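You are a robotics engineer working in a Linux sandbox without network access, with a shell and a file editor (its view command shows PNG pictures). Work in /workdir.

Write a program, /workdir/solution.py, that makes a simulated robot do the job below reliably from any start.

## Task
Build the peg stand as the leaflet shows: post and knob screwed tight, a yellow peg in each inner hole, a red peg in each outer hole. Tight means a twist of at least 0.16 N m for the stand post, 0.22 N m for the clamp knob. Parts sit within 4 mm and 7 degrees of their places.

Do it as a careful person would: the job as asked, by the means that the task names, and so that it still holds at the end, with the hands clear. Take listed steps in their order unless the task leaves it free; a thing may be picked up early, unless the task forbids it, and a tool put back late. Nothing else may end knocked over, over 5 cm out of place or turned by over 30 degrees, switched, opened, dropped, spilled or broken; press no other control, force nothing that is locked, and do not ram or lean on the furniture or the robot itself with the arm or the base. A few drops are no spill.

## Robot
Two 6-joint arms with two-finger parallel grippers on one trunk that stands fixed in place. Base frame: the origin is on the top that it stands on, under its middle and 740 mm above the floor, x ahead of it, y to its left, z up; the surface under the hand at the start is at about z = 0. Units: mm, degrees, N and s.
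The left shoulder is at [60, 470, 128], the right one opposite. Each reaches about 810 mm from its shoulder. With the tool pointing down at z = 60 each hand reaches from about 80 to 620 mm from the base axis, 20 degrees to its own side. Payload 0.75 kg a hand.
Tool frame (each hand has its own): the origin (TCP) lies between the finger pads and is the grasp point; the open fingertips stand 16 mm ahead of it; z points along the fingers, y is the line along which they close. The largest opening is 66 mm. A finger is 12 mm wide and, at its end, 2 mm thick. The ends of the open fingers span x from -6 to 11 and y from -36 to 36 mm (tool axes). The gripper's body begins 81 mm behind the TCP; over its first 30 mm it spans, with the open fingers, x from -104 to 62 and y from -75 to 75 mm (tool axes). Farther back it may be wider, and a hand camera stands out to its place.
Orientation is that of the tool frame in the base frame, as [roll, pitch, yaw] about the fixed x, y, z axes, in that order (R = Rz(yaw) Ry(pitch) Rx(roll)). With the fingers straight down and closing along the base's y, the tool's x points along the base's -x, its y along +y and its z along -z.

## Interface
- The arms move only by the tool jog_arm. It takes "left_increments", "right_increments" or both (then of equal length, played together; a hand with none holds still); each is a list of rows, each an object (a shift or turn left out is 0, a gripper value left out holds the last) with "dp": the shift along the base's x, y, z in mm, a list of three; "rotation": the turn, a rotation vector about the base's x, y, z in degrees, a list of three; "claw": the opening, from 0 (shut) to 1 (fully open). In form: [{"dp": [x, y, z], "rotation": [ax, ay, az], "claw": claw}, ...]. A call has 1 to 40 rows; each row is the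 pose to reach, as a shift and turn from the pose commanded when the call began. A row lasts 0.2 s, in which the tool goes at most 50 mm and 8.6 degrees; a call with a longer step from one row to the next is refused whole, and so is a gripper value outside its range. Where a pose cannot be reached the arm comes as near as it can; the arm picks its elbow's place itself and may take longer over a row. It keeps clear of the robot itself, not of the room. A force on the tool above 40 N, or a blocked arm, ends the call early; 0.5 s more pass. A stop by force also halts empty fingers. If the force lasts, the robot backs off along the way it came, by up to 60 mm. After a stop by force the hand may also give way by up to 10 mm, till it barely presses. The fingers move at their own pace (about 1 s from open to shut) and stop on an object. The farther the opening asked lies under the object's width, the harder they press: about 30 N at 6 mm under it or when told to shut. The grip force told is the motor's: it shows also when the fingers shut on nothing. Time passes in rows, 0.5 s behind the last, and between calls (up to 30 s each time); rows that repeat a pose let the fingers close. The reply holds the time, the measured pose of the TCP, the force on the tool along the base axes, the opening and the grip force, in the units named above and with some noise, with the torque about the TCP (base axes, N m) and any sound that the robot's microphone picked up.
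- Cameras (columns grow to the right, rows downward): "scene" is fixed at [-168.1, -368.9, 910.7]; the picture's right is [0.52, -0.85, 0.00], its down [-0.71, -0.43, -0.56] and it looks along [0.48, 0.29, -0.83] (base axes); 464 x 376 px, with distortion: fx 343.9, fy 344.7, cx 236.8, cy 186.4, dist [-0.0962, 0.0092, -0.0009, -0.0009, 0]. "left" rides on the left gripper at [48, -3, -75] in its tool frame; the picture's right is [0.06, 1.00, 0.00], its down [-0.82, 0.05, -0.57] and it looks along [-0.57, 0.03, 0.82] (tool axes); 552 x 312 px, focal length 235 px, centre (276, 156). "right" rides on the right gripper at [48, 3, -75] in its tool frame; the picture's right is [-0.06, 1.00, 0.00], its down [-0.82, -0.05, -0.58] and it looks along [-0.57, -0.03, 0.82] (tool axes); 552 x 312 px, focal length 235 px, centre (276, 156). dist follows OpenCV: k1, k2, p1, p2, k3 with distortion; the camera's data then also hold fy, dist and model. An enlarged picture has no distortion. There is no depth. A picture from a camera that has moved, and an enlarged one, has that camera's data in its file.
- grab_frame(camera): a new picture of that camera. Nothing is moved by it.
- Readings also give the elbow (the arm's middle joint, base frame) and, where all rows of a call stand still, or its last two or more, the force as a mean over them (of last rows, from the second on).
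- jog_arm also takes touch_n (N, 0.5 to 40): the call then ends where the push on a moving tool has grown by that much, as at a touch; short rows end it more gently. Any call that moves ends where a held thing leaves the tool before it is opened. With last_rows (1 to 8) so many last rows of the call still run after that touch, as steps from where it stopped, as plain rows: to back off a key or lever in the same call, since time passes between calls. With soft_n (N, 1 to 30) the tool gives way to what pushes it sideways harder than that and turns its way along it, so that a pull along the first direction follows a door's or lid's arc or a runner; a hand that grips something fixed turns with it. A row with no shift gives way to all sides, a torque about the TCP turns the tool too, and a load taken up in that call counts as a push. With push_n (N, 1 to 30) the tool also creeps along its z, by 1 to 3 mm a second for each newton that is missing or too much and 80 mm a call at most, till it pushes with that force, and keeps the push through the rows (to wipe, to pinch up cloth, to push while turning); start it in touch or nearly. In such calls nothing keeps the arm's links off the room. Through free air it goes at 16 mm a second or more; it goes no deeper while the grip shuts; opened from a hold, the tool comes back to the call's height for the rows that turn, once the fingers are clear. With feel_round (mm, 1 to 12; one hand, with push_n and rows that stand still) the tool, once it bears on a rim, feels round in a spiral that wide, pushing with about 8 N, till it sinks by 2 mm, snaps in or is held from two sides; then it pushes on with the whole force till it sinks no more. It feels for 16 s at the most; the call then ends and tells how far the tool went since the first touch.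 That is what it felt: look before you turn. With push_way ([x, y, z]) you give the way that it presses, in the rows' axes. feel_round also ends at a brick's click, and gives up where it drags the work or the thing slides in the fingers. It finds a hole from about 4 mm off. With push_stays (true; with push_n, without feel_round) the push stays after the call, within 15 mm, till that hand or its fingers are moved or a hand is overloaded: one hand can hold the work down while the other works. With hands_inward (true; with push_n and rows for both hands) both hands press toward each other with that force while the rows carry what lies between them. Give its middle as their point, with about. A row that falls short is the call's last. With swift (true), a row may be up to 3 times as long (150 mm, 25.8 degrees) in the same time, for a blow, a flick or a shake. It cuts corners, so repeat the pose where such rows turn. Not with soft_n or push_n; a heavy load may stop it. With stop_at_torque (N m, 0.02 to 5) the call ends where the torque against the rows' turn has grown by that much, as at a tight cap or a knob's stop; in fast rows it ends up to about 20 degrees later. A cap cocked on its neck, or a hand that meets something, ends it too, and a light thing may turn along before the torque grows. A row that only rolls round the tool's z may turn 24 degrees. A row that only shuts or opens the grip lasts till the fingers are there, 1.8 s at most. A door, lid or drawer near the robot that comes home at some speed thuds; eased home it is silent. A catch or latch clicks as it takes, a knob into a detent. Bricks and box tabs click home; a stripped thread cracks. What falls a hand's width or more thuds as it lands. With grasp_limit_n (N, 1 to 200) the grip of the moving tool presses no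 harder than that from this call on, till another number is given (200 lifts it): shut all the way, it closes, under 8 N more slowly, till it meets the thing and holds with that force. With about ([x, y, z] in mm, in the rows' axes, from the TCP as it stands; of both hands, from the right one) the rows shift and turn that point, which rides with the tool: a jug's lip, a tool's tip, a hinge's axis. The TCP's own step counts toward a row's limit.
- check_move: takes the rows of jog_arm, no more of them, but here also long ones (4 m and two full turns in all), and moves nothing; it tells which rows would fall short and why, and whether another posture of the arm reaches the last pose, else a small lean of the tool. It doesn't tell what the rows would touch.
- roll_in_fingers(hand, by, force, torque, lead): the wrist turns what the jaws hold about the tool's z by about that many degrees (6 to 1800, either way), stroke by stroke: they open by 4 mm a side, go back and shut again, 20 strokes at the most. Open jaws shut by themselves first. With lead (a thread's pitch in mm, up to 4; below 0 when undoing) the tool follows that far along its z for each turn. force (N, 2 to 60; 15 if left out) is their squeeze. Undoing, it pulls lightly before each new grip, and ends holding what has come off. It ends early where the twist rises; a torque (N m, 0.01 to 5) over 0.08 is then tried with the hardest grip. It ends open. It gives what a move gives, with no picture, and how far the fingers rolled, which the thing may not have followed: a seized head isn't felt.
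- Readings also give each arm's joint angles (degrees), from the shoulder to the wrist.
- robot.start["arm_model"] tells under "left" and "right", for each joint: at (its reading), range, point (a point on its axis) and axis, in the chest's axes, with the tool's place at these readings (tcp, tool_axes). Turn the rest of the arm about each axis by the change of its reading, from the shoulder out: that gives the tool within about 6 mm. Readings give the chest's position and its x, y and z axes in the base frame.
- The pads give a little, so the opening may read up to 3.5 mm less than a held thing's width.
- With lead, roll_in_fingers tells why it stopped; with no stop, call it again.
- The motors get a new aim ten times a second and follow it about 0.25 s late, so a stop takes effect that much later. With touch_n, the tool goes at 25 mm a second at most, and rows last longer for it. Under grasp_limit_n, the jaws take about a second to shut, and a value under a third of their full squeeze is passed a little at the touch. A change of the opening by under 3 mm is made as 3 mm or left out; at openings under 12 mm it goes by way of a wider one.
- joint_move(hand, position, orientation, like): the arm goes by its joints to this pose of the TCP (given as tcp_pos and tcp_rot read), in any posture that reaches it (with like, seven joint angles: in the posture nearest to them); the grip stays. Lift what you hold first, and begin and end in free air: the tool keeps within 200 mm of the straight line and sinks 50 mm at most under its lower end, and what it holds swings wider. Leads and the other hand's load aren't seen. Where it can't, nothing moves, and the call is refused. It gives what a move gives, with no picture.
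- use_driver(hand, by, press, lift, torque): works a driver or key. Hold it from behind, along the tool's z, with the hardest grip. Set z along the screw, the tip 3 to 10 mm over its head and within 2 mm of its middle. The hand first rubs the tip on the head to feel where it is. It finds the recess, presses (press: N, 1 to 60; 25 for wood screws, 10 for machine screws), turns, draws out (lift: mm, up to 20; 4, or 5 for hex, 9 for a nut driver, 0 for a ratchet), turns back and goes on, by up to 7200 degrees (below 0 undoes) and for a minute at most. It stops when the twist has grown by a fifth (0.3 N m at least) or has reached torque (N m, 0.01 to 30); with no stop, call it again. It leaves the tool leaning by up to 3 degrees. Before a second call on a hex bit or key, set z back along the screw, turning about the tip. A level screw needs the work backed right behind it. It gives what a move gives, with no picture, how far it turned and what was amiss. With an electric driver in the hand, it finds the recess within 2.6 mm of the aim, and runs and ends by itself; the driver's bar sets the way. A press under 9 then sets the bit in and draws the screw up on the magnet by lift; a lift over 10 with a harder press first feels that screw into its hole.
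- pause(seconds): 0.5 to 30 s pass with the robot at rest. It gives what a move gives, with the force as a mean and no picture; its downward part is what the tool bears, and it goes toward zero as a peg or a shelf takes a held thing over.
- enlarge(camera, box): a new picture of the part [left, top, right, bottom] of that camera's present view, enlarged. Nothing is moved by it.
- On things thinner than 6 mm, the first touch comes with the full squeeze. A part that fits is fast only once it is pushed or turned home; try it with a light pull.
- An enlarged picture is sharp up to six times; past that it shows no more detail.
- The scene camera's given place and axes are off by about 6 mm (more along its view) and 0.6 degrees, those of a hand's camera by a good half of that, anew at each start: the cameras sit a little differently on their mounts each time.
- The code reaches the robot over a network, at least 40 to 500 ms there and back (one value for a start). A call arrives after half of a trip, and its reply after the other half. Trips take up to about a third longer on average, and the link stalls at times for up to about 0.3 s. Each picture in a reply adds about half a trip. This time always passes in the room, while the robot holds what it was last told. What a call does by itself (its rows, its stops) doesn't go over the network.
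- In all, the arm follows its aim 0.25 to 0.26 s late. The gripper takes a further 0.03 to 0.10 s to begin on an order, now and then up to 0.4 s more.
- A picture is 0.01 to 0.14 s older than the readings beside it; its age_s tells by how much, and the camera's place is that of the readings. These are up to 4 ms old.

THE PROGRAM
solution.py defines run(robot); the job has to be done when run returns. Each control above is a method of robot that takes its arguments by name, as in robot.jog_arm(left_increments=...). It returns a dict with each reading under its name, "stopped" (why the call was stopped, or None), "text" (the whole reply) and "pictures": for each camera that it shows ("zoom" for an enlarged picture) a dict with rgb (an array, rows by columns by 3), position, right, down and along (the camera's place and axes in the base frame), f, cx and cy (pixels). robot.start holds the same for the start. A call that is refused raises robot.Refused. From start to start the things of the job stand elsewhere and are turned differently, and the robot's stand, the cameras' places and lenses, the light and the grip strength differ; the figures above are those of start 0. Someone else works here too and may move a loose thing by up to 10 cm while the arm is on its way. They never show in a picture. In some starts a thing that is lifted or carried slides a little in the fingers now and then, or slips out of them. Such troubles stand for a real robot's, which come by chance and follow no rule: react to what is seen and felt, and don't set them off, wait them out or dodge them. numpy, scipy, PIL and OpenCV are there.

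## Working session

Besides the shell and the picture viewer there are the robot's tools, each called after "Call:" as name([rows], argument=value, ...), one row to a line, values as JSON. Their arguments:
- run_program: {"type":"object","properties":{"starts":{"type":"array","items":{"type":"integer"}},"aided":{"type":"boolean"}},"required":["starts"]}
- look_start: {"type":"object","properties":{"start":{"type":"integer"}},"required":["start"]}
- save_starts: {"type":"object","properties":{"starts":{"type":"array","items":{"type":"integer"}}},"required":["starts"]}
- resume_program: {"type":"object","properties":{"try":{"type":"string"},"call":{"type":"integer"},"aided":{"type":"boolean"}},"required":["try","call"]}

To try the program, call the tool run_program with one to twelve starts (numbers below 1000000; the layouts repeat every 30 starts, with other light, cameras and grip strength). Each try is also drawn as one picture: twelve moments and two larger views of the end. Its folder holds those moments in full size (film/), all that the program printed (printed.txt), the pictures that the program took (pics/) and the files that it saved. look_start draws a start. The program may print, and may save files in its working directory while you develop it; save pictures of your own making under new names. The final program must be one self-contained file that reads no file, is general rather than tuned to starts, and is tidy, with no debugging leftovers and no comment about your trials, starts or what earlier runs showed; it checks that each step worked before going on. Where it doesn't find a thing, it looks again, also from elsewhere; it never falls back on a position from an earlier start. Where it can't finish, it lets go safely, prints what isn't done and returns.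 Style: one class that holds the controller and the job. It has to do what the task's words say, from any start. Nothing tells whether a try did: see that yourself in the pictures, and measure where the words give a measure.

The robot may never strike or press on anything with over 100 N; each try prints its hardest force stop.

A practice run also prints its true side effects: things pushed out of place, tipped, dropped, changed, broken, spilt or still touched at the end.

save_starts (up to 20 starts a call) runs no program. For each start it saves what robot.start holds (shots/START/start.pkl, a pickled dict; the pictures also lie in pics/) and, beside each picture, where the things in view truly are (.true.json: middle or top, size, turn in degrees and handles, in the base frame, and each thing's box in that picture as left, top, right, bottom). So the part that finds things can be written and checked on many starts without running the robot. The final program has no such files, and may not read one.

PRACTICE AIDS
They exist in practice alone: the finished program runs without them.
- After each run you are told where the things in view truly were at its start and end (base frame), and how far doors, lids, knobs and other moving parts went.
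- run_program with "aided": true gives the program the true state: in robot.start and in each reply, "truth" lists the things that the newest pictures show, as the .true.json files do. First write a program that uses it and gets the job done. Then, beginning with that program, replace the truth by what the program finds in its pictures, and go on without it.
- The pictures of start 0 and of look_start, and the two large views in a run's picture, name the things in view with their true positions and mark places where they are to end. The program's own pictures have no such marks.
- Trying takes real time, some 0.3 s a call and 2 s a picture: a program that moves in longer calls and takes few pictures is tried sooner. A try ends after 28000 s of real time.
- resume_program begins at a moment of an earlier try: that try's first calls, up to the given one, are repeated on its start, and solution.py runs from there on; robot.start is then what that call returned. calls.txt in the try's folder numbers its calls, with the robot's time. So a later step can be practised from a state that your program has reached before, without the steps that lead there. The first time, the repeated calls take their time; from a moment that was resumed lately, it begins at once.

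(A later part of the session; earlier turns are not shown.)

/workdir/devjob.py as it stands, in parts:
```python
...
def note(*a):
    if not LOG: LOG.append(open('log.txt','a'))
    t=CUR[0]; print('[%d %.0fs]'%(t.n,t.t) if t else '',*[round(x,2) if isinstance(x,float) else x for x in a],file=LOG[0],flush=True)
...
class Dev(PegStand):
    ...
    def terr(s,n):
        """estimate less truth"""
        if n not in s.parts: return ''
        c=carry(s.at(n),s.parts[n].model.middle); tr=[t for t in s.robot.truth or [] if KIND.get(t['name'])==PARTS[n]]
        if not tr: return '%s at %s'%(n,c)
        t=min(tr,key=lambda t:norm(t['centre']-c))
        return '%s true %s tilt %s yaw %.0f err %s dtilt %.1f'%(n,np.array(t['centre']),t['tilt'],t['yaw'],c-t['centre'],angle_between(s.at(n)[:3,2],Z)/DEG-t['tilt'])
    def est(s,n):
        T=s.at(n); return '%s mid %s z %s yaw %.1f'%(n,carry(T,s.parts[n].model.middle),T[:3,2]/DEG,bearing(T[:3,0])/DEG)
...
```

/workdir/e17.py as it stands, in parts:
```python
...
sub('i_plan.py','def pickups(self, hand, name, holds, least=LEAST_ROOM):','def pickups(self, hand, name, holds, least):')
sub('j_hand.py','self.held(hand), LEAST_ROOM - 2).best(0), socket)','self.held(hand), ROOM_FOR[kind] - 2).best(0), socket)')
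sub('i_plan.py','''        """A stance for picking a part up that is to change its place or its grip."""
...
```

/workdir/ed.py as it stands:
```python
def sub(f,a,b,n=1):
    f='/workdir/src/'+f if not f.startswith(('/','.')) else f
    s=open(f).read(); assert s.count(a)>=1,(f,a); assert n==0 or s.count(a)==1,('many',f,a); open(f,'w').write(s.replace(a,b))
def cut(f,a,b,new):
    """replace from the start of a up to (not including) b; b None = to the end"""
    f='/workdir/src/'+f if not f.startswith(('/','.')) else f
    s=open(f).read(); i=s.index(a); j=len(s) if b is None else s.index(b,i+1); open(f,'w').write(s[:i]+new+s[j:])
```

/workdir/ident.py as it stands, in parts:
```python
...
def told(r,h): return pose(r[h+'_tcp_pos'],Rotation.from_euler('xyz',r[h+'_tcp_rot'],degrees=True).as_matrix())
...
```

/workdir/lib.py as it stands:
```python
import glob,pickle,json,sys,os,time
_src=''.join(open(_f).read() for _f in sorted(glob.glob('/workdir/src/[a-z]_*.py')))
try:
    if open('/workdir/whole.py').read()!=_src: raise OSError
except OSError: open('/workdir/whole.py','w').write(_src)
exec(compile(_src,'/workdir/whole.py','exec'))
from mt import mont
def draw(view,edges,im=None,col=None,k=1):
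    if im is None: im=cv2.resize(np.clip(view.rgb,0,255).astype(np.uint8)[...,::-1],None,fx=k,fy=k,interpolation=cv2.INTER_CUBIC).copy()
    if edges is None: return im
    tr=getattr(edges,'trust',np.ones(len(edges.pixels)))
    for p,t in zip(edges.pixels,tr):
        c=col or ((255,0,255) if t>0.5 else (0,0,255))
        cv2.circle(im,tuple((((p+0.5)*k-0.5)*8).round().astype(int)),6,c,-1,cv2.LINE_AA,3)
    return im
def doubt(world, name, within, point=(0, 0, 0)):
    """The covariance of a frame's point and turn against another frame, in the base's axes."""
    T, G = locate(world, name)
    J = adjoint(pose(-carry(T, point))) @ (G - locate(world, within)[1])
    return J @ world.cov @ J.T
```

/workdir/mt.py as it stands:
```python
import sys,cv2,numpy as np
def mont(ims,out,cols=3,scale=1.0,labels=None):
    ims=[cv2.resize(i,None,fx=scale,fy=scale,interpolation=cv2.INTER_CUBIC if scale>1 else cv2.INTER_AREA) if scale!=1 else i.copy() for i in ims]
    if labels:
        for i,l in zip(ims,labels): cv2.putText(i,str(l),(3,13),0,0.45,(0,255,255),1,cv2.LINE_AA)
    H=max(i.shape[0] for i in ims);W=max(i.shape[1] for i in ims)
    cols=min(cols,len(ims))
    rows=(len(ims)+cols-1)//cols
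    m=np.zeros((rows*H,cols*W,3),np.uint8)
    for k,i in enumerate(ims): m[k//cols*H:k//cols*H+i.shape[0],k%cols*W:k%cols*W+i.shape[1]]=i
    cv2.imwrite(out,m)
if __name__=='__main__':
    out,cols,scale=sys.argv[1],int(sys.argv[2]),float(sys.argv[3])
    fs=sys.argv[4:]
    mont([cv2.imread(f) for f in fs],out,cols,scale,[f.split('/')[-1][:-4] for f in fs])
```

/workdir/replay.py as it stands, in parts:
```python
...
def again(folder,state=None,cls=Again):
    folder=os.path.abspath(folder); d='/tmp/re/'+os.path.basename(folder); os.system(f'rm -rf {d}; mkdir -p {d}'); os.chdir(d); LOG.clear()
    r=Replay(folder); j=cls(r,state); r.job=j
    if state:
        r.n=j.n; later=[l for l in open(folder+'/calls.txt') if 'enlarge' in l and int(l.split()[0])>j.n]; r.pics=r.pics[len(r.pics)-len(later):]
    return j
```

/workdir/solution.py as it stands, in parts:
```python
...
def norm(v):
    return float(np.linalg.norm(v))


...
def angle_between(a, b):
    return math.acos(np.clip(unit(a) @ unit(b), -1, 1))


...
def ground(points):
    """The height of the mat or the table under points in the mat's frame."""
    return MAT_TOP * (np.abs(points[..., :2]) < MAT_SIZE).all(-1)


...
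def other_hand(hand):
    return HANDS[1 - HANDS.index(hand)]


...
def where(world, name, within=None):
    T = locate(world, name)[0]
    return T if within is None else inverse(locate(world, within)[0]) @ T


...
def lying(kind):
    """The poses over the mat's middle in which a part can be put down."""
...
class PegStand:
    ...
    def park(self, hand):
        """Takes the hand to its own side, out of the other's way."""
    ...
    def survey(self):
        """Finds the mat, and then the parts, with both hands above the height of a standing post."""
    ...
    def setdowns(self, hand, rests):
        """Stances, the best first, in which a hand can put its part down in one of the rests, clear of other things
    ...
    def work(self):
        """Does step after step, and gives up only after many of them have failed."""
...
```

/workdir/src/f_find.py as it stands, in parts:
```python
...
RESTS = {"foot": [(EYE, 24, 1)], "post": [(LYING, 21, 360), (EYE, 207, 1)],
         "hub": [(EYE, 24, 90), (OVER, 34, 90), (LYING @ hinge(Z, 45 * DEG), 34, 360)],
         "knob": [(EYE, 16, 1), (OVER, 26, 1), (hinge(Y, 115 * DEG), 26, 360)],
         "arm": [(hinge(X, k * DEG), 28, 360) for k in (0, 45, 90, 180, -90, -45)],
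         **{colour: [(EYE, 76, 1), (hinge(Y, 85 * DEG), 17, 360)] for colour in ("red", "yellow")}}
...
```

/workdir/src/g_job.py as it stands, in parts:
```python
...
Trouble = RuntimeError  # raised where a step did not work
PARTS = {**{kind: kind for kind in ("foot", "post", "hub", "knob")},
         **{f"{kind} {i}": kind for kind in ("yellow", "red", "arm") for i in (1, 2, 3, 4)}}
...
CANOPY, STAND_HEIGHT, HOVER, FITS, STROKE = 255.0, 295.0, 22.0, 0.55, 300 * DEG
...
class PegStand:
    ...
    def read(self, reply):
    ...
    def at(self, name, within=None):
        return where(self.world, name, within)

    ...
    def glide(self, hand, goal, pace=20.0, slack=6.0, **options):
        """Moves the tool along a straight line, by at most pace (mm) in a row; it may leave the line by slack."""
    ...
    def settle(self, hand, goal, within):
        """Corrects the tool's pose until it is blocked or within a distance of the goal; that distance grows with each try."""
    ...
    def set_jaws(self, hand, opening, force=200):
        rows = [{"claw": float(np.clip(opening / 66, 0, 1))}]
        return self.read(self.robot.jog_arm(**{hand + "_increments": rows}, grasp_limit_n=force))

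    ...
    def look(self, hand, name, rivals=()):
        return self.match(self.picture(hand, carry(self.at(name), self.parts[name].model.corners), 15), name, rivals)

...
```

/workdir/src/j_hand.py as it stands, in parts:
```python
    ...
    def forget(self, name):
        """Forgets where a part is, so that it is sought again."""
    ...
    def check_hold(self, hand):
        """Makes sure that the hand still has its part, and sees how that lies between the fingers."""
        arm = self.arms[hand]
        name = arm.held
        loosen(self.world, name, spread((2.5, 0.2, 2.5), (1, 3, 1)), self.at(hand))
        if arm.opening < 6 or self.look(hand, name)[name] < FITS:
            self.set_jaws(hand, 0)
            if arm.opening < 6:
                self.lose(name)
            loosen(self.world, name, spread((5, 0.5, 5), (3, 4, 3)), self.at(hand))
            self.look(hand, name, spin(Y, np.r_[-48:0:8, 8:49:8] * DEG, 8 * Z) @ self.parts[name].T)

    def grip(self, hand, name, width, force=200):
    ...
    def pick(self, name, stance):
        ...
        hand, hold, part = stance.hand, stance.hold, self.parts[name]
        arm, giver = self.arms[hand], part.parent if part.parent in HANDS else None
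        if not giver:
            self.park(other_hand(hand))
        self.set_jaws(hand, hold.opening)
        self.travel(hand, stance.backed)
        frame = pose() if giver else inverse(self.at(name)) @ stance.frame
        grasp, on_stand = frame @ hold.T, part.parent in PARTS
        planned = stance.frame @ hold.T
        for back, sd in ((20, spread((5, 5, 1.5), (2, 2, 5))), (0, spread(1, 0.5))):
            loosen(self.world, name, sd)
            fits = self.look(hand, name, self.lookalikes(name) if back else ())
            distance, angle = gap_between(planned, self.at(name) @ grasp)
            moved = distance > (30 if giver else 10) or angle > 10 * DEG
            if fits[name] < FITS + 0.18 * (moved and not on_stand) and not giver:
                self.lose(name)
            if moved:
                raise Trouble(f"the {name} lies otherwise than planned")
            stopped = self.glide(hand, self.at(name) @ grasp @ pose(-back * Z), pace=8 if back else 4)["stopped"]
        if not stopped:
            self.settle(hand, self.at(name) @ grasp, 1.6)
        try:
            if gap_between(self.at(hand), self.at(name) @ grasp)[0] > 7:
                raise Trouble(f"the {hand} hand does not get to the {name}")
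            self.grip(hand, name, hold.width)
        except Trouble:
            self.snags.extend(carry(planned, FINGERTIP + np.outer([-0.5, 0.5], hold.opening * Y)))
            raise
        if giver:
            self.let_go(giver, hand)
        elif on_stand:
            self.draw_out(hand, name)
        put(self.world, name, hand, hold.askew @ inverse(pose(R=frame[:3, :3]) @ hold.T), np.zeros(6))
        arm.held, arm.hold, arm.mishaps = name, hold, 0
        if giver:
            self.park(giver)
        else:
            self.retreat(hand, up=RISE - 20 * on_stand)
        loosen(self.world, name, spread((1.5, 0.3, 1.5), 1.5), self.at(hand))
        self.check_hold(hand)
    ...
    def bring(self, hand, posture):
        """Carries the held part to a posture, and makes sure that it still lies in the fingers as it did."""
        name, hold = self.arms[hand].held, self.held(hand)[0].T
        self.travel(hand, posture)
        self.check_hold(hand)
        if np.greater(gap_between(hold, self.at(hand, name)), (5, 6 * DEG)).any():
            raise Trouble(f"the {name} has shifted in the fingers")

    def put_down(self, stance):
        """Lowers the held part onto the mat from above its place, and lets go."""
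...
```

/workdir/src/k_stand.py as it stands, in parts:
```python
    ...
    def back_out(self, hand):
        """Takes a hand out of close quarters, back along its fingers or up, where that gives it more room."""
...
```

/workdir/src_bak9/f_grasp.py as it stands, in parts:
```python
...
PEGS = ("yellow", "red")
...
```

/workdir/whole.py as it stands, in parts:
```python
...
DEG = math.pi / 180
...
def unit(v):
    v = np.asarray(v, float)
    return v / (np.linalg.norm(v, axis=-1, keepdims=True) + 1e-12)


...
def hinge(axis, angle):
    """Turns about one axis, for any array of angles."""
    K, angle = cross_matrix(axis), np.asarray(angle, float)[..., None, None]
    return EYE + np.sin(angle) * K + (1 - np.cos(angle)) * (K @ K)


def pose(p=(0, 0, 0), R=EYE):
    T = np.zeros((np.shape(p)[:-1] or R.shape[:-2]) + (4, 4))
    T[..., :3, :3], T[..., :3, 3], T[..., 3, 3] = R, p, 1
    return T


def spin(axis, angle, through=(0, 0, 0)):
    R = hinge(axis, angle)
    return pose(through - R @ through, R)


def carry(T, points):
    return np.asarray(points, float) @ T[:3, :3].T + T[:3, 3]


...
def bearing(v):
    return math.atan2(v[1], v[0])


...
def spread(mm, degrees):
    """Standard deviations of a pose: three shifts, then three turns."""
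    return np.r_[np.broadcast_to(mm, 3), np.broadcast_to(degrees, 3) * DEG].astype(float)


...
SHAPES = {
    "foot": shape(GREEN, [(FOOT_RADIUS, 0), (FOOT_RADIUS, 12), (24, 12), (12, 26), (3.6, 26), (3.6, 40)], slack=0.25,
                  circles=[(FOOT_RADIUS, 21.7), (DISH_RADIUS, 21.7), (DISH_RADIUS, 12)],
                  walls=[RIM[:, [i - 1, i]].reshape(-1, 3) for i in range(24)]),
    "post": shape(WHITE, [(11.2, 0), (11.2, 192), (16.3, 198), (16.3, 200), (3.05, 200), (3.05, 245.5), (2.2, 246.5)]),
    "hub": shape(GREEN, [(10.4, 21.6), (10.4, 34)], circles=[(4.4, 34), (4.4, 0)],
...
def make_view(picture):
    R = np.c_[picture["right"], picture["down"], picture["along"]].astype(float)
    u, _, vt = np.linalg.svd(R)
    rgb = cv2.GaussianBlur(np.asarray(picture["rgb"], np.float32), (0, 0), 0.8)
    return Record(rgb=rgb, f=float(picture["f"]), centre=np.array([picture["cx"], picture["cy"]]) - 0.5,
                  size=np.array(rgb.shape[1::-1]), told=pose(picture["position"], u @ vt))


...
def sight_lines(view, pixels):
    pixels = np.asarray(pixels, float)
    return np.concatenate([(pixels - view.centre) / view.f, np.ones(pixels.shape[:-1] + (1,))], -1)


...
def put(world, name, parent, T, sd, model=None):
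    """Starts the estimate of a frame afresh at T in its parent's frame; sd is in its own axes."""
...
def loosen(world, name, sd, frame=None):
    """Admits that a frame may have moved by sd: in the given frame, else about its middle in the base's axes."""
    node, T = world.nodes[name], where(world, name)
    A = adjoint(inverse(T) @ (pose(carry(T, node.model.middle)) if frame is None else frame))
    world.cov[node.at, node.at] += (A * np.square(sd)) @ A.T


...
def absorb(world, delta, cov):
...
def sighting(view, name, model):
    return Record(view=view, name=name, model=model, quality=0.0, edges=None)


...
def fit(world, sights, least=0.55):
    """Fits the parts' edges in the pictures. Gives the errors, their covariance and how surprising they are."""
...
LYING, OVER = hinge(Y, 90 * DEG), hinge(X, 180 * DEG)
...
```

```bash
cd /workdir; cat t40.py; cat > t61.py <<'E'
from lib import *
np.set_printoptions(linewidth=200,suppress=True,precision=2)
def load(n):
    f='runs/054_start255/pics/%d_zoom'%n; j=json.load(open(f+'.json')); j['rgb']=cv2.imread(f+'.png')[...,::-1]
    v=make_view(j); v.camera='cam'; v.robot=[]; v.screens=[('hub',SHAPES['hub'],pose())]; return v
M=SHAPES['hub']
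def try_(v,T,sd,least=0.3):
    w=Record(nodes={},cov=np.zeros((0,0))); put(w,'cam',None,v.told,spread(0.3,0.05)); p=put(w,'hub',None,T,np.zeros(6),M); loosen(w,'hub',sd)
    s=sighting(v,'hub',M); d,c,chi=fit(w,[s],least); absorb(w,d,c); return s.quality,chi,p.T,s
rng=np.random.default_rng(0); ims=[]
print(M.middle)
for n,px in ((216,(270,205)),(218,(270,205))):
    v=load(n); way=sight_lines(v,[px])[0]@v.told[:3,:3].T; way=unit(way)
    for label,R0 in (('upright',EYE),('tipped',hinge(Z,bearing(-way))@LYING)):
        res=[]
        for k in range(40):
            c=v.told[:3,3]+way*rng.uniform(70,130)
            R=hinge(Z,rng.uniform(-45,45)*DEG*(1 if label=='upright' else 0.5))@R0
            res.append(try_(v,pose(c,R)@pose(-M.middle),spread(6,5)))
        res.sort(key=lambda r:-r[0]); print(n,label,[(round(r[0],2),round(r[1])) for r in res[:10]], carry(res[0][2],M.middle),res[0][2][:3,2])
        ims.append(draw(v,res[0][3].edges))
        pickle.dump(res[0][2],open('v/T%d%s.pkl'%(n,label),'wb'))
mont(ims,'v/m255.png',2,1)
E
python t61.py
```

```text
from replay import *
class A(Again):
    def see_fingers(s,v):
        T=s.world.nodes[v.camera].T; t=time.process_time(); r=super().see_fingers(v); print(' ',v.hand,r,(inverse(T)@s.world.nodes[v.camera].T)[:3,3],'cpu %.1f'%(time.process_time()-t),end=''); return r
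    def recognise(s,*a): pass
    def seek(s,*a): pass
    def match(s,v,*a):
        r=super().match(v,*a)
        if v.hand: s.qs.append(int(100*r[v.hand+' fingers']))
        return r
for f in sys.argv[1:]:
    os.chdir('/workdir'); j=again('runs/'+f,cls=A); j.qs=[]; print(f,end='')
    j.survey(); print(j.qs,*[(j.at(h+' camera',h+' fingers')-j.arms[h].mount)[:3,3] for h in HANDS])
[ 0.  0. 17.]
216 upright [(0.6, 3), (0.59, 2), (0.59, 1), (0.58, 3), (0.58, 1), (0.57, 2), (0.57, 1), (0.57, 2), (0.57, 1), (0.57, 1)] [485.81  12.33  38.12] [-0.05 -0.03  1.  ]
216 tipped [(0.86, 2), (0.86, 2), (0.79, 3), (0.66, 0), (0.63, 1), (0.63, 2), (0.6, 0), (0.6, 2), (0.59, 2), (0.59, 0)] [482.52   9.13  35.2 ] [-0.66 -0.75  0.02]
218 upright [(0.64, 1), (0.64, 0), (0.63, 0), (0.62, 1), (0.62, 0), (0.6, 0), (0.59, 1), (0.59, 1), (0.59, 1), (0.59, 1)] [484.58  13.39  38.18] [-0.03 -0.02  1.  ]
218 tipped [(0.86, 2), (0.76, 1), (0.75, 1), (0.72, 1), (0.71, 0), (0.71, 1), (0.69, 0), (0.68, 0), (0.68, 0), (0.68, 0)] [481.54  10.14  34.71] [-0.66 -0.75  0.02]
```

View /workdir/v/m255.png

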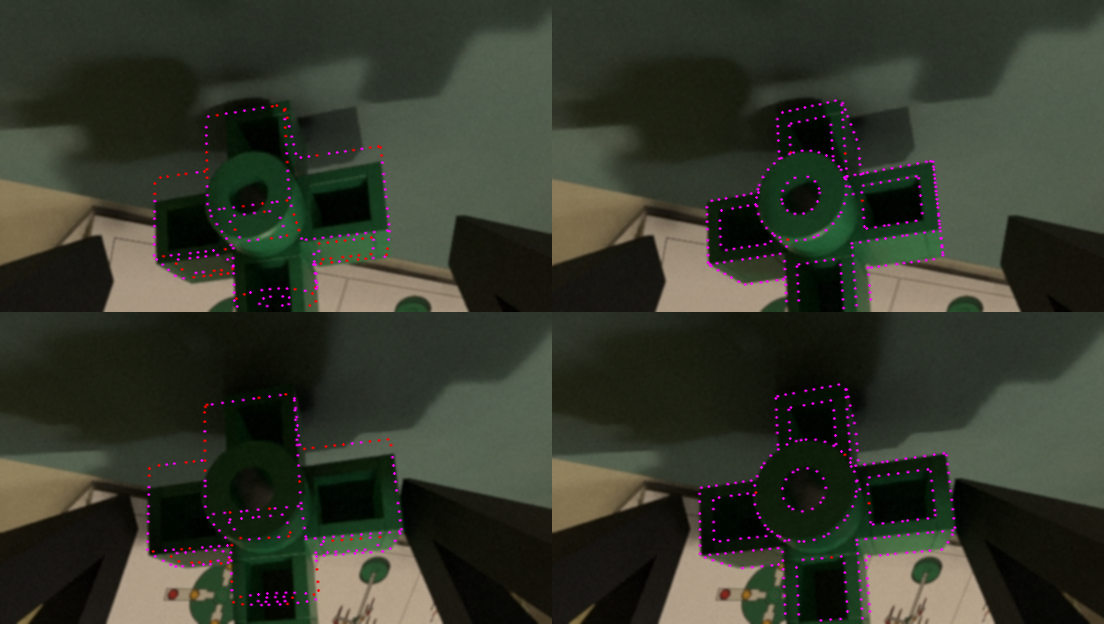

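```bash
cd /workdir; sed -n 57,115p src/g_job.py; cat replay.py | head -50; grep -n '"hub"' src/b_shape.py | cut -c1-260; cat > t62.py <<'E'
from lib import *
import re
np.set_printoptions(linewidth=200,suppress=True,precision=1)
out=[]
for f in sorted(glob.glob('runs/04[3-9]*/log.txt')+glob.glob('runs/053*/log.txt')):
    L=open(f).read().split('\n'); S={}
    try:
        fh=open(f[:-7]+'sights.pkl','rb')
        while 1: n,d=pickle.load(fh); S[n]=d
    except (EOFError,OSError): pass
    for i,l in enumerate(L):
        m=re.search(r'PICK hub (left|right) cost \S+ w 58 .* tilt (\d+)',l)
        if not m: continue
        sees=[int(x[1:].split()[0]) for x in L[i:i+16] if ' see ' in x]
        if len(sees)<2 or sees[1] not in S or 'hub' not in S[sees[1]] or m[1]+' fingers' not in S[sees[1]]: continue
        d=S[sees[1]]; T=inverse(d[m[1]+' fingers'][0])@d['hub'][0]
        out.append([*carry(T,13*Z),int(m[2])])
o=np.array(out); print(len(o)); print(np.sort(abs(o[:,1]))); print(np.percentile(o[:,2],[0,10,50,90,100]))
E
python t62.py
```

```text
    def lead(self, hand, path, push=None, **options):
        """Leads the joints through postures, one in each row, with their friction and sag allowed for.

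        With push, a force, the tool is expected to touch something and ends pressing on it with that force."""
        arm = self.arms[hand]
        path, start, rows = [arm.q, *path], joint_command(hand, arm.q, arm.lag), []
        pressing = np.zeros(6) if push is None else strain(hand, path[-1], push)
        stored = arm.lag - arm.lag.clip(-arm.drag, arm.drag)
        for i in range(1, len(path)):
            ahead = path[min(i + 2, len(path) - 1)] - path[max(0, min(i - 1, len(path) - 5))]
            share = min(1.0, i / min(4, len(path) - 1))
            lag = friction(hand, path[i]) * np.clip(ahead / (0.06 * DEG), -1, 1) + stored + share * (pressing - stored)
            T = joint_command(hand, path[i], lag)
            rows.append({"dp": (T[:3, 3] - start[:3, 3]).tolist(),
                         "rotation": (turn_vector(T @ inverse(start)) / DEG).tolist()})
        reply = self.robot.jog_arm(**{hand + "_increments": rows}, **options)
        arm.lag, arm.touching = lag + path[-1] - arm.q, push is not None
        if self.read(reply)["stopped"]:
            for arm in self.arms.values():
                arm.lag, arm.touching = GIVE * gravity_moments(*chain(arm.hand, arm.q)), True
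        return reply

    def roll(self, hand, angle, step, **options):
        """Turns the last joint alone."""
        start = self.arms[hand].q
        path = np.linspace(start, start + np.eye(6)[5] * angle, 2 + int(abs(angle) / step))
        return self.lead(hand, path[1:], swift=bool(step > 6 * DEG), **options)

    def glide(self, hand, goal, pace=20.0, slack=6.0, **options):
        """Moves the tool along a straight line, by at most pace (mm) in a row; it may leave the line by slack."""
        start, path = self.at(hand), [self.arms[hand].q]
        distance, angle = gap_between(start, goal)
        count = int(np.clip(1 + max(distance / pace, angle / (5 * DEG)), 3, 40))
        for i in range(count):
            q, miss = edge_toward(self.arms[hand], between(start, goal, (i + 1) / count), path[-1])
            if miss > slack:
                raise Trouble(f"the {hand} hand cannot follow its path")
            step = np.divide(gap_between(chain(hand, path[-1])[0], chain(hand, q)[0]), (40, 6.5 * DEG))
            path.append(path[-1] + (q - path[-1]) / max(1, *step))
        return self.lead(hand, path[1:], **options)

    def retreat(self, hand, up=0.0, back=0.0, pace=8.0):
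        """Takes the tool up, or back along its fingers, as well as the arm's reach allows."""
        self.glide(hand, shifted(self.at(hand), up * Z) @ pose(-back * Z), pace, slack=np.inf)

    def settle(self, hand, goal, within):
        """Corrects the tool's pose until it is blocked or within a distance of the goal; that distance grows with each try."""
        for enough in np.arange(within, 2.4, 0.3):
            before = self.at(hand)
            distance, angle = gap_between(before, goal)
            if distance < enough and angle < 0.5 * enough * DEG:
                break
            if self.glide(hand, goal)["stopped"] or distance > 4 * max(1, gap_between(before, self.at(hand))[0]):
                break

    def set_jaws(self, hand, opening, force=200):
        rows = [{"claw": float(np.clip(opening / 66, 0, 1))}]
        return self.read(self.robot.jog_arm(**{hand + "_increments": rows}, grasp_limit_n=force))

"""offline replay of a run's readings and pictures through the present code"""
from devjob import *
import devjob
from PIL import Image
def loadall(f):
    out=[]
    with open(f,'rb') as fh:
        while True:
            try: out.append(pickle.load(fh))
            except EOFError: return out
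class End(BaseException): pass
class Replay:
    replay=True
    class Refused(Exception): pass
    def __init__(s,folder):
        st=int(folder.split('start')[1].strip('/')); f=folder+'/start.pkl'
        s.start=pickle.load(open(f if os.path.exists(f) else f'/workdir/shots/{st if os.path.exists(f"/workdir/shots/{st}") else st%30}/start.pkl','rb'))
        s.calls={c[0]:c for c in loadall(folder+'/calls.pkl')}; s.pics=sorted(glob.glob(folder+'/pics/*_zoom.png'),key=lambda f:int(os.path.basename(f).split('_')[0]))
        s.n=min(s.calls)-1 if min(s.calls)>3 else 0; s.last=s.start; s.job=None
    def step(s):
        if s.n+1 in s.calls: s.n+=1; s.last={**s.calls[s.n][3],'text':''}
        if s.job: s.job.robot.n=s.n
        return s.last
    def jog_arm(s,**k): return s.step()
    joint_move=pause=jog_arm
    def enlarge(s,**k):
        while s.n+1 in s.calls: s.job.read(s.step())
        if not s.pics: raise End
        s.n+=1; s.job.robot.n=s.n; f=s.pics.pop(0); p=json.load(open(f[:-3]+'json')); p['rgb']=np.array(Image.open(f).convert('RGB'))
        return {'pictures':{'zoom':p},'text':'','time_s':s.last['time_s']}
class Again(Dev):
    def travel(s,h,goal):
        r=s.robot.r
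        while r.n+1 in r.calls:
            c=r.calls[r.n+1]; k=c[2]; mine=k.get('hand')==h or (h+'_increments' in k and 'claw' not in k[h+'_increments'][0])
            if not mine: break
            s.read(r.step())
            if np.abs(s.arms[h].q-goal).max()<2*DEG: break
def again(folder,state=None,cls=Again):
    folder=os.path.abspath(folder); d='/tmp/re/'+os.path.basename(folder); os.system(f'rm -rf {d}; mkdir -p {d}'); os.chdir(d); LOG.clear()
    r=Replay(folder); j=cls(r,state); r.job=j
    if state:
        r.n=j.n; later=[l for l in open(folder+'/calls.txt') if 'enlarge' in l and int(l.split()[0])>j.n]; r.pics=r.pics[len(r.pics)-len(later):]
    return j
112:    "hub": shape(GREEN, [(10.4, 21.6), (10.4, 34)], circles=[(4.4, 34), (4.4, 0)],
77
[0.  0.1 0.1 0.2 0.2 0.2 0.2 0.2 0.3 0.3 0.4 0.4 0.4 0.4 0.4 0.4 0.5 0.5 0.5 0.5 0.5 0.5 0.5 0.6 0.6 0.6 0.7 0.7 0.7 0.7 0.7 0.8 0.8 0.9 0.9 0.9 0.9 0.9 1.  1.  1.  1.  1.  1.  1.1 1.1 1.1 1.2 1.2
 1.2 1.2 1.2 1.3 1.3 1.3 1.4 1.4 1.4 1.5 1.6 1.6 1.7 1.8 1.8 1.8 1.9 2.1 2.1 2.3 2.5 2.5 3.  3.1 3.2 3.4 3.9 3.9]
[23.  25.6 27.6 31.8 33.8]
```

```bash
cd /workdir; python - <<'E'
import glob,re,numpy as np
own=[];oth=[]
for f in sorted(glob.glob('runs/03[0-9]*/log.txt')+glob.glob('runs/04[0-9]*/log.txt')+glob.glob('runs/053*/log.txt')):
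    h=None
    for l in open(f):
        m=re.search(r'PICK hub (left|right)',l)
        if m: h=m[1][0]; held=False
        elif 'PICK' in l or 'STEP' in l and 'hub' not in l or 'INJECT' in l: h=None
        if h and re.search(r'jaws %s 0 '%h,l): held=True
        elif h and re.search(r'jaws %s '%h,l): held=False
        if h and held and ' see ' in l and ' see s' not in l:
            q=re.search(r' hub:(\d+)',l); q=int(q[1]) if q else -1
            (own if ' see %s'%h in l else oth).append((q,f[5:-8],l[:12]))
print(len(own),sorted(own)[:25]); print(len(oth),sorted(oth)[:25])
E
sed -n 8,17p src/g_job.py; grep -n "LYING" src/*.py | cut -c1-160
```

```text
429 [(81, '033_start64', '[218 334s]  '), (82, '047_start159', '[196 380s]  '), (83, '038_start2', '[181 316s]  '), (83, '047_start159', '[183 359s]  '), (84, '038_start75', '[179 337s]  '), (84, '043_start102', '[169 323s]  '), (84, '047_start152', '[180 341s]  '), (84, '047_start159', '[191 370s]  '), (84, '047_start175', '[162 300s]  '), (84, '049_start222', '[166 336s]  '), (84, '053_start200', '[166 325s]  '), (84, '053_start200', '[171 334s]  '), (84, '053_start222', '[178 360s]  '), (85, '033_start60', '[162 348s]  '), (85, '033_start64', '[265 382s]  '), (85, '033_start82', '[195 371s]  '), (85, '036_start60', '[173 366s]  '), (85, '036_start77', '[148 272s]  '), (85, '036_start77', '[153 279s]  '), (85, '036_start82', '[193 372s]  '), (85, '036_start82', '[54 109s]   '), (85, '038_start2', '[190 333s]  '), (85, '038_start64', '[163 280s]  '), (85, '038_start64', '[168 287s]  '), (85, '038_start64', '[184 303s]  ')]
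567 [(-1, '041_start78', '[178 367s]  '), (-1, '041_start78', '[180 370s]  '), (-1, '041_start80', '[164 338s]  '), (10, '049_start197', '[160 291s]  '), (10, '049_start197', '[163 291s]  '), (11, '049_start197', '[162 291s]  '), (41, '049_start197', '[183 316s]  '), (46, '049_start197', '[172 302s]  '), (57, '049_start197', '[168 300s]  '), (57, '049_start197', '[169 300s]  '), (61, '049_start197', '[185 318s]  '), (61, '049_start197', '[188 319s]  '), (63, '049_start197', '[189 319s]  '), (63, '049_start197', '[199 330s]  '), (63, '049_start197', '[201 332s]  '), (67, '049_start197', '[192 321s]  '), (68, '043_start93', '[214 410s]  '), (69, '043_start93', '[202 398s]  '), (71, '043_start93', '[192 386s]  '), (71, '043_start93', '[204 400s]  '), (71, '043_start93', '[210 404s]  '), (72, '043_start93', '[195 388s]  '), (72, '043_start93', '[216 412s]  '), (73, '043_start93', '[207 402s]  '), (77, '041_start109', '[171 301s]  ')]
SPOTS = {"left": [(-100, 70), (90, 60), (80, 280), (-130, 270)], "right": [(-70, -260), (110, -210), (110, -40), (-110, -60)]}
SEARCH = [(x, y) for x in (-290, -130, 60) for y in (-520, -330, -160, 0, 160, 330, 520) if x > -200 or 100 < abs(y) < 300]
SHELF = np.array([(x, y, 0.0) for x in range(-285, 286, 30) for y in range(-525, 346, 30)])
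MEETING_POINTS = [(330, -90, 230), (450, 0, 200), (330, 0, 430), (300, 90, 230)]
CANOPY, STAND_HEIGHT, HOVER, FITS, STROKE = 255.0, 295.0, 22.0, 0.55, 300 * DEG
MOST_FAILURES, MOST_MISHAPS = 25, 3  # failed steps: in all, and while a part stays in one hold
SIDES = [("left", 438), ("right", 480)]  # how near to which shoulder the stand should be: for screwing, for the pegs


class PegStand:
src/f_find.py:45:LYING, OVER = hinge(Y, 90 * DEG), hinge(X, 180 * DEG)
src/f_find.py:47:RESTS = {"foot": [(EYE, 24, 1)], "post": [(LYING, 21, 360), (EYE, 207, 1)],
src/f_find.py:48:         "hub": [(EYE, 24, 90), (OVER, 34, 90), (LYING @ hinge(Z, 45 * DEG), 34, 360)],
src/f_grasp.py:71:    for R, level, period in RESTS[kind] + [(LYING, 0, 360)] * (kind == "hub"):
```

```bash
cd /workdir; python - <<'E'
from ed import sub
sub('f_find.py','''(LYING @ hinge(Z, 45 * DEG), 34, 360)],''','''(LYING @ hinge(Z, 45 * DEG), 34, 360), (LYING, 40, 360)],''')
sub('f_grasp.py','''in RESTS[kind] + [(LYING, 0, 360)] * (kind == "hub"):''','''in RESTS[kind]:''')
sub('g_job.py','''MOST_FAILURES, MOST_MISHAPS =''','''FITS_CLOSE = {**dict.fromkeys(PARTS, FITS), "hub": 0.72}  # at the fingers, where the hub's many edges fit wrong poses, too
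MOST_FAILURES, MOST_MISHAPS =''')
sub('j_hand.py','''self.look(hand, name)[name] < FITS:
            self.set_jaws(hand, 0)''','''self.look(hand, name)[name] < FITS_CLOSE[name]:
            self.set_jaws(hand, 0)''')
sub('j_hand.py','''            self.look(hand, name, spin(Y, np.r_[-48:0:8, 8:49:8] * DEG, 8 * Z) @ self.parts[name].T)
''','''            swings = np.r_[8:360:8] if name == "hub" else np.r_[-48:0:8, 8:49:8]
            fits = self.look(hand, name, spin(Y, swings * DEG, 8 * Z) @ self.parts[name].T)
            if name == "hub" and fits[name] < FITS_CLOSE[name]:
                raise Trouble(f"cannot see how the {name} lies in the fingers")
''')
sub('j_hand.py','''        planned = stance.frame @ hold.T
        for back, sd in ((20, spread''','''        planned, narrow = stance.frame @ hold.T, hold.opening - hold.width < 12
        for back, sd in ((26 if narrow else 20, spread''')
sub('j_hand.py','''            if fits[name] < FITS + 0.18 * (moved and not on_stand) and not giver:''','''            if fits[name] < (FITS + 0.18 if moved and not on_stand else FITS_CLOSE[name]) and not giver:''')
sub('j_hand.py','''            stopped = self.glide(hand, self.at(name) @ grasp @ pose(-back * Z), pace=8 if back else 4)["stopped"]
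        if not stopped:
            self.settle(hand, self.at(name) @ grasp, 1.6)
''','''            goal = self.at(name) @ grasp @ pose(-back * Z)
            if not self.glide(hand, goal, pace=8 if back else 4)["stopped"] and (narrow or not back):
                self.settle(hand, goal, 1.6)
''')
sub('j_hand.py','''hold.opening * Y)))
            raise
''','''hold.opening * Y)))
            if not giver and not on_stand and PARTS[name] not in PEGS:
                self.back_out(hand)
                self.forget(name)
            raise
''')
E
sed -n 27,98p src/j_hand.py; grep -n "snags" src/*.py; sed -n '/def seek_in_place/,/^$/p' src/k_stand.py; sed -n '/def setdowns/,/^$/p' src/i_plan.py; grep -n "self.lost" src/*.py
```

```text
    def check_hold(self, hand):
        """Makes sure that the hand still has its part, and sees how that lies between the fingers."""
        arm = self.arms[hand]
        name = arm.held
        loosen(self.world, name, spread((2.5, 0.2, 2.5), (1, 3, 1)), self.at(hand))
        if arm.opening < 6 or self.look(hand, name)[name] < FITS_CLOSE[name]:
            self.set_jaws(hand, 0)
            if arm.opening < 6:
                self.lose(name)
            loosen(self.world, name, spread((5, 0.5, 5), (3, 4, 3)), self.at(hand))
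            swings = np.r_[8:360:8] if name == "hub" else np.r_[-48:0:8, 8:49:8]
            fits = self.look(hand, name, spin(Y, swings * DEG, 8 * Z) @ self.parts[name].T)
            if name == "hub" and fits[name] < FITS_CLOSE[name]:
                raise Trouble(f"cannot see how the {name} lies in the fingers")

    def grip(self, hand, name, width, force=200):
        """Shuts the fingers on a part, and makes sure that they stop at its width."""
        before = self.arms[hand].opening
        self.set_jaws(hand, 0, force)
        if not -4.5 < self.arms[hand].opening - width < 2.5:
            self.set_jaws(hand, before)
            loosen(self.world, name, spread(3, 3))
            raise Trouble(f"the {name} is not rightly between the fingers")

    def pick(self, name, stance):
        """Takes a part from where it lies, or out of the other hand."""
        hand, hold, part = stance.hand, stance.hold, self.parts[name]
        arm, giver = self.arms[hand], part.parent if part.parent in HANDS else None
        if not giver:
            self.park(other_hand(hand))
        self.set_jaws(hand, hold.opening)
        self.travel(hand, stance.backed)
        frame = pose() if giver else inverse(self.at(name)) @ stance.frame
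        grasp, on_stand = frame @ hold.T, part.parent in PARTS
        planned, narrow = stance.frame @ hold.T, hold.opening - hold.width < 12
        for back, sd in ((26 if narrow else 20, spread((5, 5, 1.5), (2, 2, 5))), (0, spread(1, 0.5))):
            loosen(self.world, name, sd)
            fits = self.look(hand, name, self.lookalikes(name) if back else ())
            distance, angle = gap_between(planned, self.at(name) @ grasp)
            moved = distance > (30 if giver else 10) or angle > 10 * DEG
            if fits[name] < (FITS + 0.18 if moved and not on_stand else FITS_CLOSE[name]) and not giver:
                self.lose(name)
            if moved:
                raise Trouble(f"the {name} lies otherwise than planned")
            goal = self.at(name) @ grasp @ pose(-back * Z)
            if not self.glide(hand, goal, pace=8 if back else 4)["stopped"] and (narrow or not back):
                self.settle(hand, goal, 1.6)
        try:
            if gap_between(self.at(hand), self.at(name) @ grasp)[0] > 7:
                raise Trouble(f"the {hand} hand does not get to the {name}")
            self.grip(hand, name, hold.width)
        except Trouble:
            self.snags.extend(carry(planned, FINGERTIP + np.outer([-0.5, 0.5], hold.opening * Y)))
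            if not giver and not on_stand and PARTS[name] not in PEGS:
                self.back_out(hand)
                self.forget(name)
            raise
        if giver:
            self.let_go(giver, hand)
        elif on_stand:
            self.draw_out(hand, name)
        put(self.world, name, hand, hold.askew @ inverse(pose(R=frame[:3, :3]) @ hold.T), np.zeros(6))
        arm.held, arm.hold, arm.mishaps = name, hold, 0
        if giver:
            self.park(giver)
        else:
            self.retreat(hand, up=RISE - 20 * on_stand)
        loosen(self.world, name, spread((1.5, 0.3, 1.5), 1.5), self.at(hand))
        self.check_hold(hand)

    def draw_out(self, hand, name):
        """Begins to lift a part off the stand, and lets go if it does not come easily."""
src/g_job.py:22:        self.arms, self.parts, self.seated, self.lost, self.meant, self.tight, self.snags = {}, {}, {}, {}, {}, set(), []
src/i_plan.py:54:        snagged = sum(2.5 * (np.linalg.norm(tips - snag, axis=-1) < 14) for snag in self.snags)
src/j_hand.py:79:            self.snags.extend(carry(planned, FINGERTIP + np.outer([-0.5, 0.5], hold.opening * Y)))
    def seek_in_place(self, name):
        """Sees whether a lost part has fallen into the place for which it was meant."""
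        socket = self.seated[name] = self.meant.pop(name)
        self.parts[name] = put(self.world, name, socket.on, socket.T, np.zeros(6), SHAPES[PARTS[name]])
        try:
            self.check_seat(self.reviewer(name), name)
        except Trouble:
            self.seated.pop(name, None)
            raise

    def setdowns(self, hand, rests):
        """Stances, the best first, in which a hand can put its part down in one of the rests, clear of other things
        and of the foot's way."""
        name = self.arms[hand].held
        model, alike = self.parts[name].model, ALIKE[PARTS[name]]
        stops = [self.at("foot", "mat")[:3, 3], *(self.site(*side) for side in SIDES["knob" in self.tight:])]
        track = np.vstack([np.linspace(a, b, 10) for a, b in zip(stops, stops[1:])])
        points = np.vstack([carry(inverse(self.mat), self.obstacles(hand, (other_hand(hand),)).points),
                            *(ring(r, 0, r // 2, spot) for spot in track for r in (30, 60, 90))])
        frames = (pose(SHELF + np.outer(ground(SHELF) - MAT_TOP, Z))[:, None] @ rests).reshape(-1, 4, 4)
        outlines = np.einsum("nij,kj->nki", frames[:, :2, :3], model.skin[::1 + len(model.skin) // 80]) + frames[:, None, :2, 3]
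        gaps = cKDTree(points[:, :2]).query(outlines, distance_upper_bound=35)[0].min(1).clip(0, 35)
        beyond = (np.abs(outlines) - MAT_SIZE).max(2)
        free = (gaps > 14) & ((beyond.max(1) < 0) | (beyond.min(1) > 30))
        frames, crowding = self.mat @ frames[free], (35 - gaps[free]) / 10 + 4 * (beyond.min(1) > 0)[free]
        past = distance_to_way(carry(self.mat, stops[1]), SHOULDER[hand], frames[:, :3, 3])
        crowding += 4 * (1 - past / 230).clip(0)
        cost = awkwardness(reach(self.arms[hand], frames[:, None] @ alike[::2] @ self.held(hand)[0].T)).min((1, 2))
        order = list(cheapest(cost + crowding + 2 * self.random.random(len(cost)), 400))
        for drops in ((0, 5), (15, 30), (45,)):
            found = None
            for (i,) in order:
                for drop in drops:
                    stance = self.stances(hand, name, shifted(frames[i], drop * Z) @ alike, self.held(hand), RISE,
                                          crowding[i] + min(drop, 5), LEAST_ROOM - 2).best(0)
                    if stance:
                        found = Record(**{**vars(stance), "frame": shifted(stance.frame, -drop * Z), "drop": drop})
                        yield found
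                        break
            if found:
                return

src/g_job.py:22:        self.arms, self.parts, self.seated, self.lost, self.meant, self.tight, self.snags = {}, {}, {}, {}, {}, set(), []
src/j_hand.py:6:        self.lost[name] = carry(self.at(name, "mat"), self.parts[name].model.middle)[:2]
src/j_hand.py:18:            self.lost[name] = self.at(name, "mat")[:2, 3]
src/k_stand.py:96:            x, y = self.lost["foot"]
src/k_stand.py:105:                    del self.lost["foot"]
src/k_stand.py:257:        if "foot" in self.lost:
src/k_stand.py:263:                return functools.partial(self.seek, name, self.lost.get(name, (0, 0)))
src/k_stand.py:302:            self.lost["foot"] = self.at("foot", "mat")[:2, 3]
```

```bash
cd /workdir; python - <<'E'
from ed import sub
sub('j_hand.py','''            if not giver and not on_stand and PARTS[name] not in PEGS:
                self.back_out(hand)
                self.forget(name)
''','')
E
cat >> devjob.py <<'E'

class Tipped(Dev):
    """stands the hub on a pocket's end and takes it for upright; later misjudges it in the hand"""
    stage=0
    def pick(s,n,st):
        super().pick(n,st)
        if n!='hub': return
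        h=st.hand
        if s.stage==0:
            s.stage=1; s.park(other_hand(h))
            so=next(s.setdowns(h,lying('hub')[-12:]),None)
            if so is None or so.drop>5: note('INJECT no room'); return
            s.bring(h,so.risen); s.put_down(so); note('INJECT tipped',s.est(n))
            T=s.parts[n].T; c=carry(T,SHAPES['hub'].middle)
            s.parts[n].T=pose([*c[:2],float(ground(c))],hinge(Z,bearing(T[:3,2]))); loosen(s.world,n,spread(3,3))
            raise Trouble('injected tip')
        if s.stage==1:
            s.stage=2; a=s.random.choice([-90,90,180]); note('INJECT swing',a)
            s.parts[n].T=spin(Y,a*DEG,8*Z)@s.parts[n].T; s.check_hold(h); note('INJECT after',s.terr(n))
def go_tipped(robot):
    j=Tipped(robot)
    try: j.work()
    except Stop: print('stopped')
    except Exception: note('CRASH',traceback.format_exc()); print('CRASH',traceback.format_exc()[-400:])
E
./mk "" 8 "('fit_part','arm')"; sed -i 's/devjob.go(robot, state=None)/devjob.go_tipped(robot)/' solution.py; cat solution.py; python -c "import devjob"; nproc
cat > t63.py <<'E'
from replay import *
class A(Again):
    def seek(s,*a): pass
    def recognise(s,views,names=PARTS): super().recognise(views,[n for n in names if n in ('foot','post','hub','knob')])
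for f in sys.argv[1:]:
    os.chdir('/workdir'); ck=pickle.load(open('runs/'+f+'/ck_01.pkl','rb')); j=again('runs/'+f,cls=A)
    j.survey(); T=j.at('hub','mat') if 'hub' in j.parts else None; T0=where(ck['world'],'hub','mat')
    print(f,None if T is None else (round(norm(T[:3,3]-T0[:3,3]),1),round(angle_between(T[:3,2],T0[:3,2])/DEG,1)),T0[:3,2],flush=True)
E
ls runs | grep -E "^04[3-9]|^053" | while read r; do [ -f runs/$r/ck_01.pkl -a -f runs/$r/calls.pkl -a -d runs/$r/pics ] && echo $r; done > v/list.txt; wc -l v/list.txt
```

```text
import sys; sys.path.insert(0,'/workdir')
import devjob, lib
def run(robot):
    lib.STOP_FAILS=8; lib.STOP_AT=('fit_part','arm')
    devjob.go_tipped(robot)
2
72 v/list.txt
```

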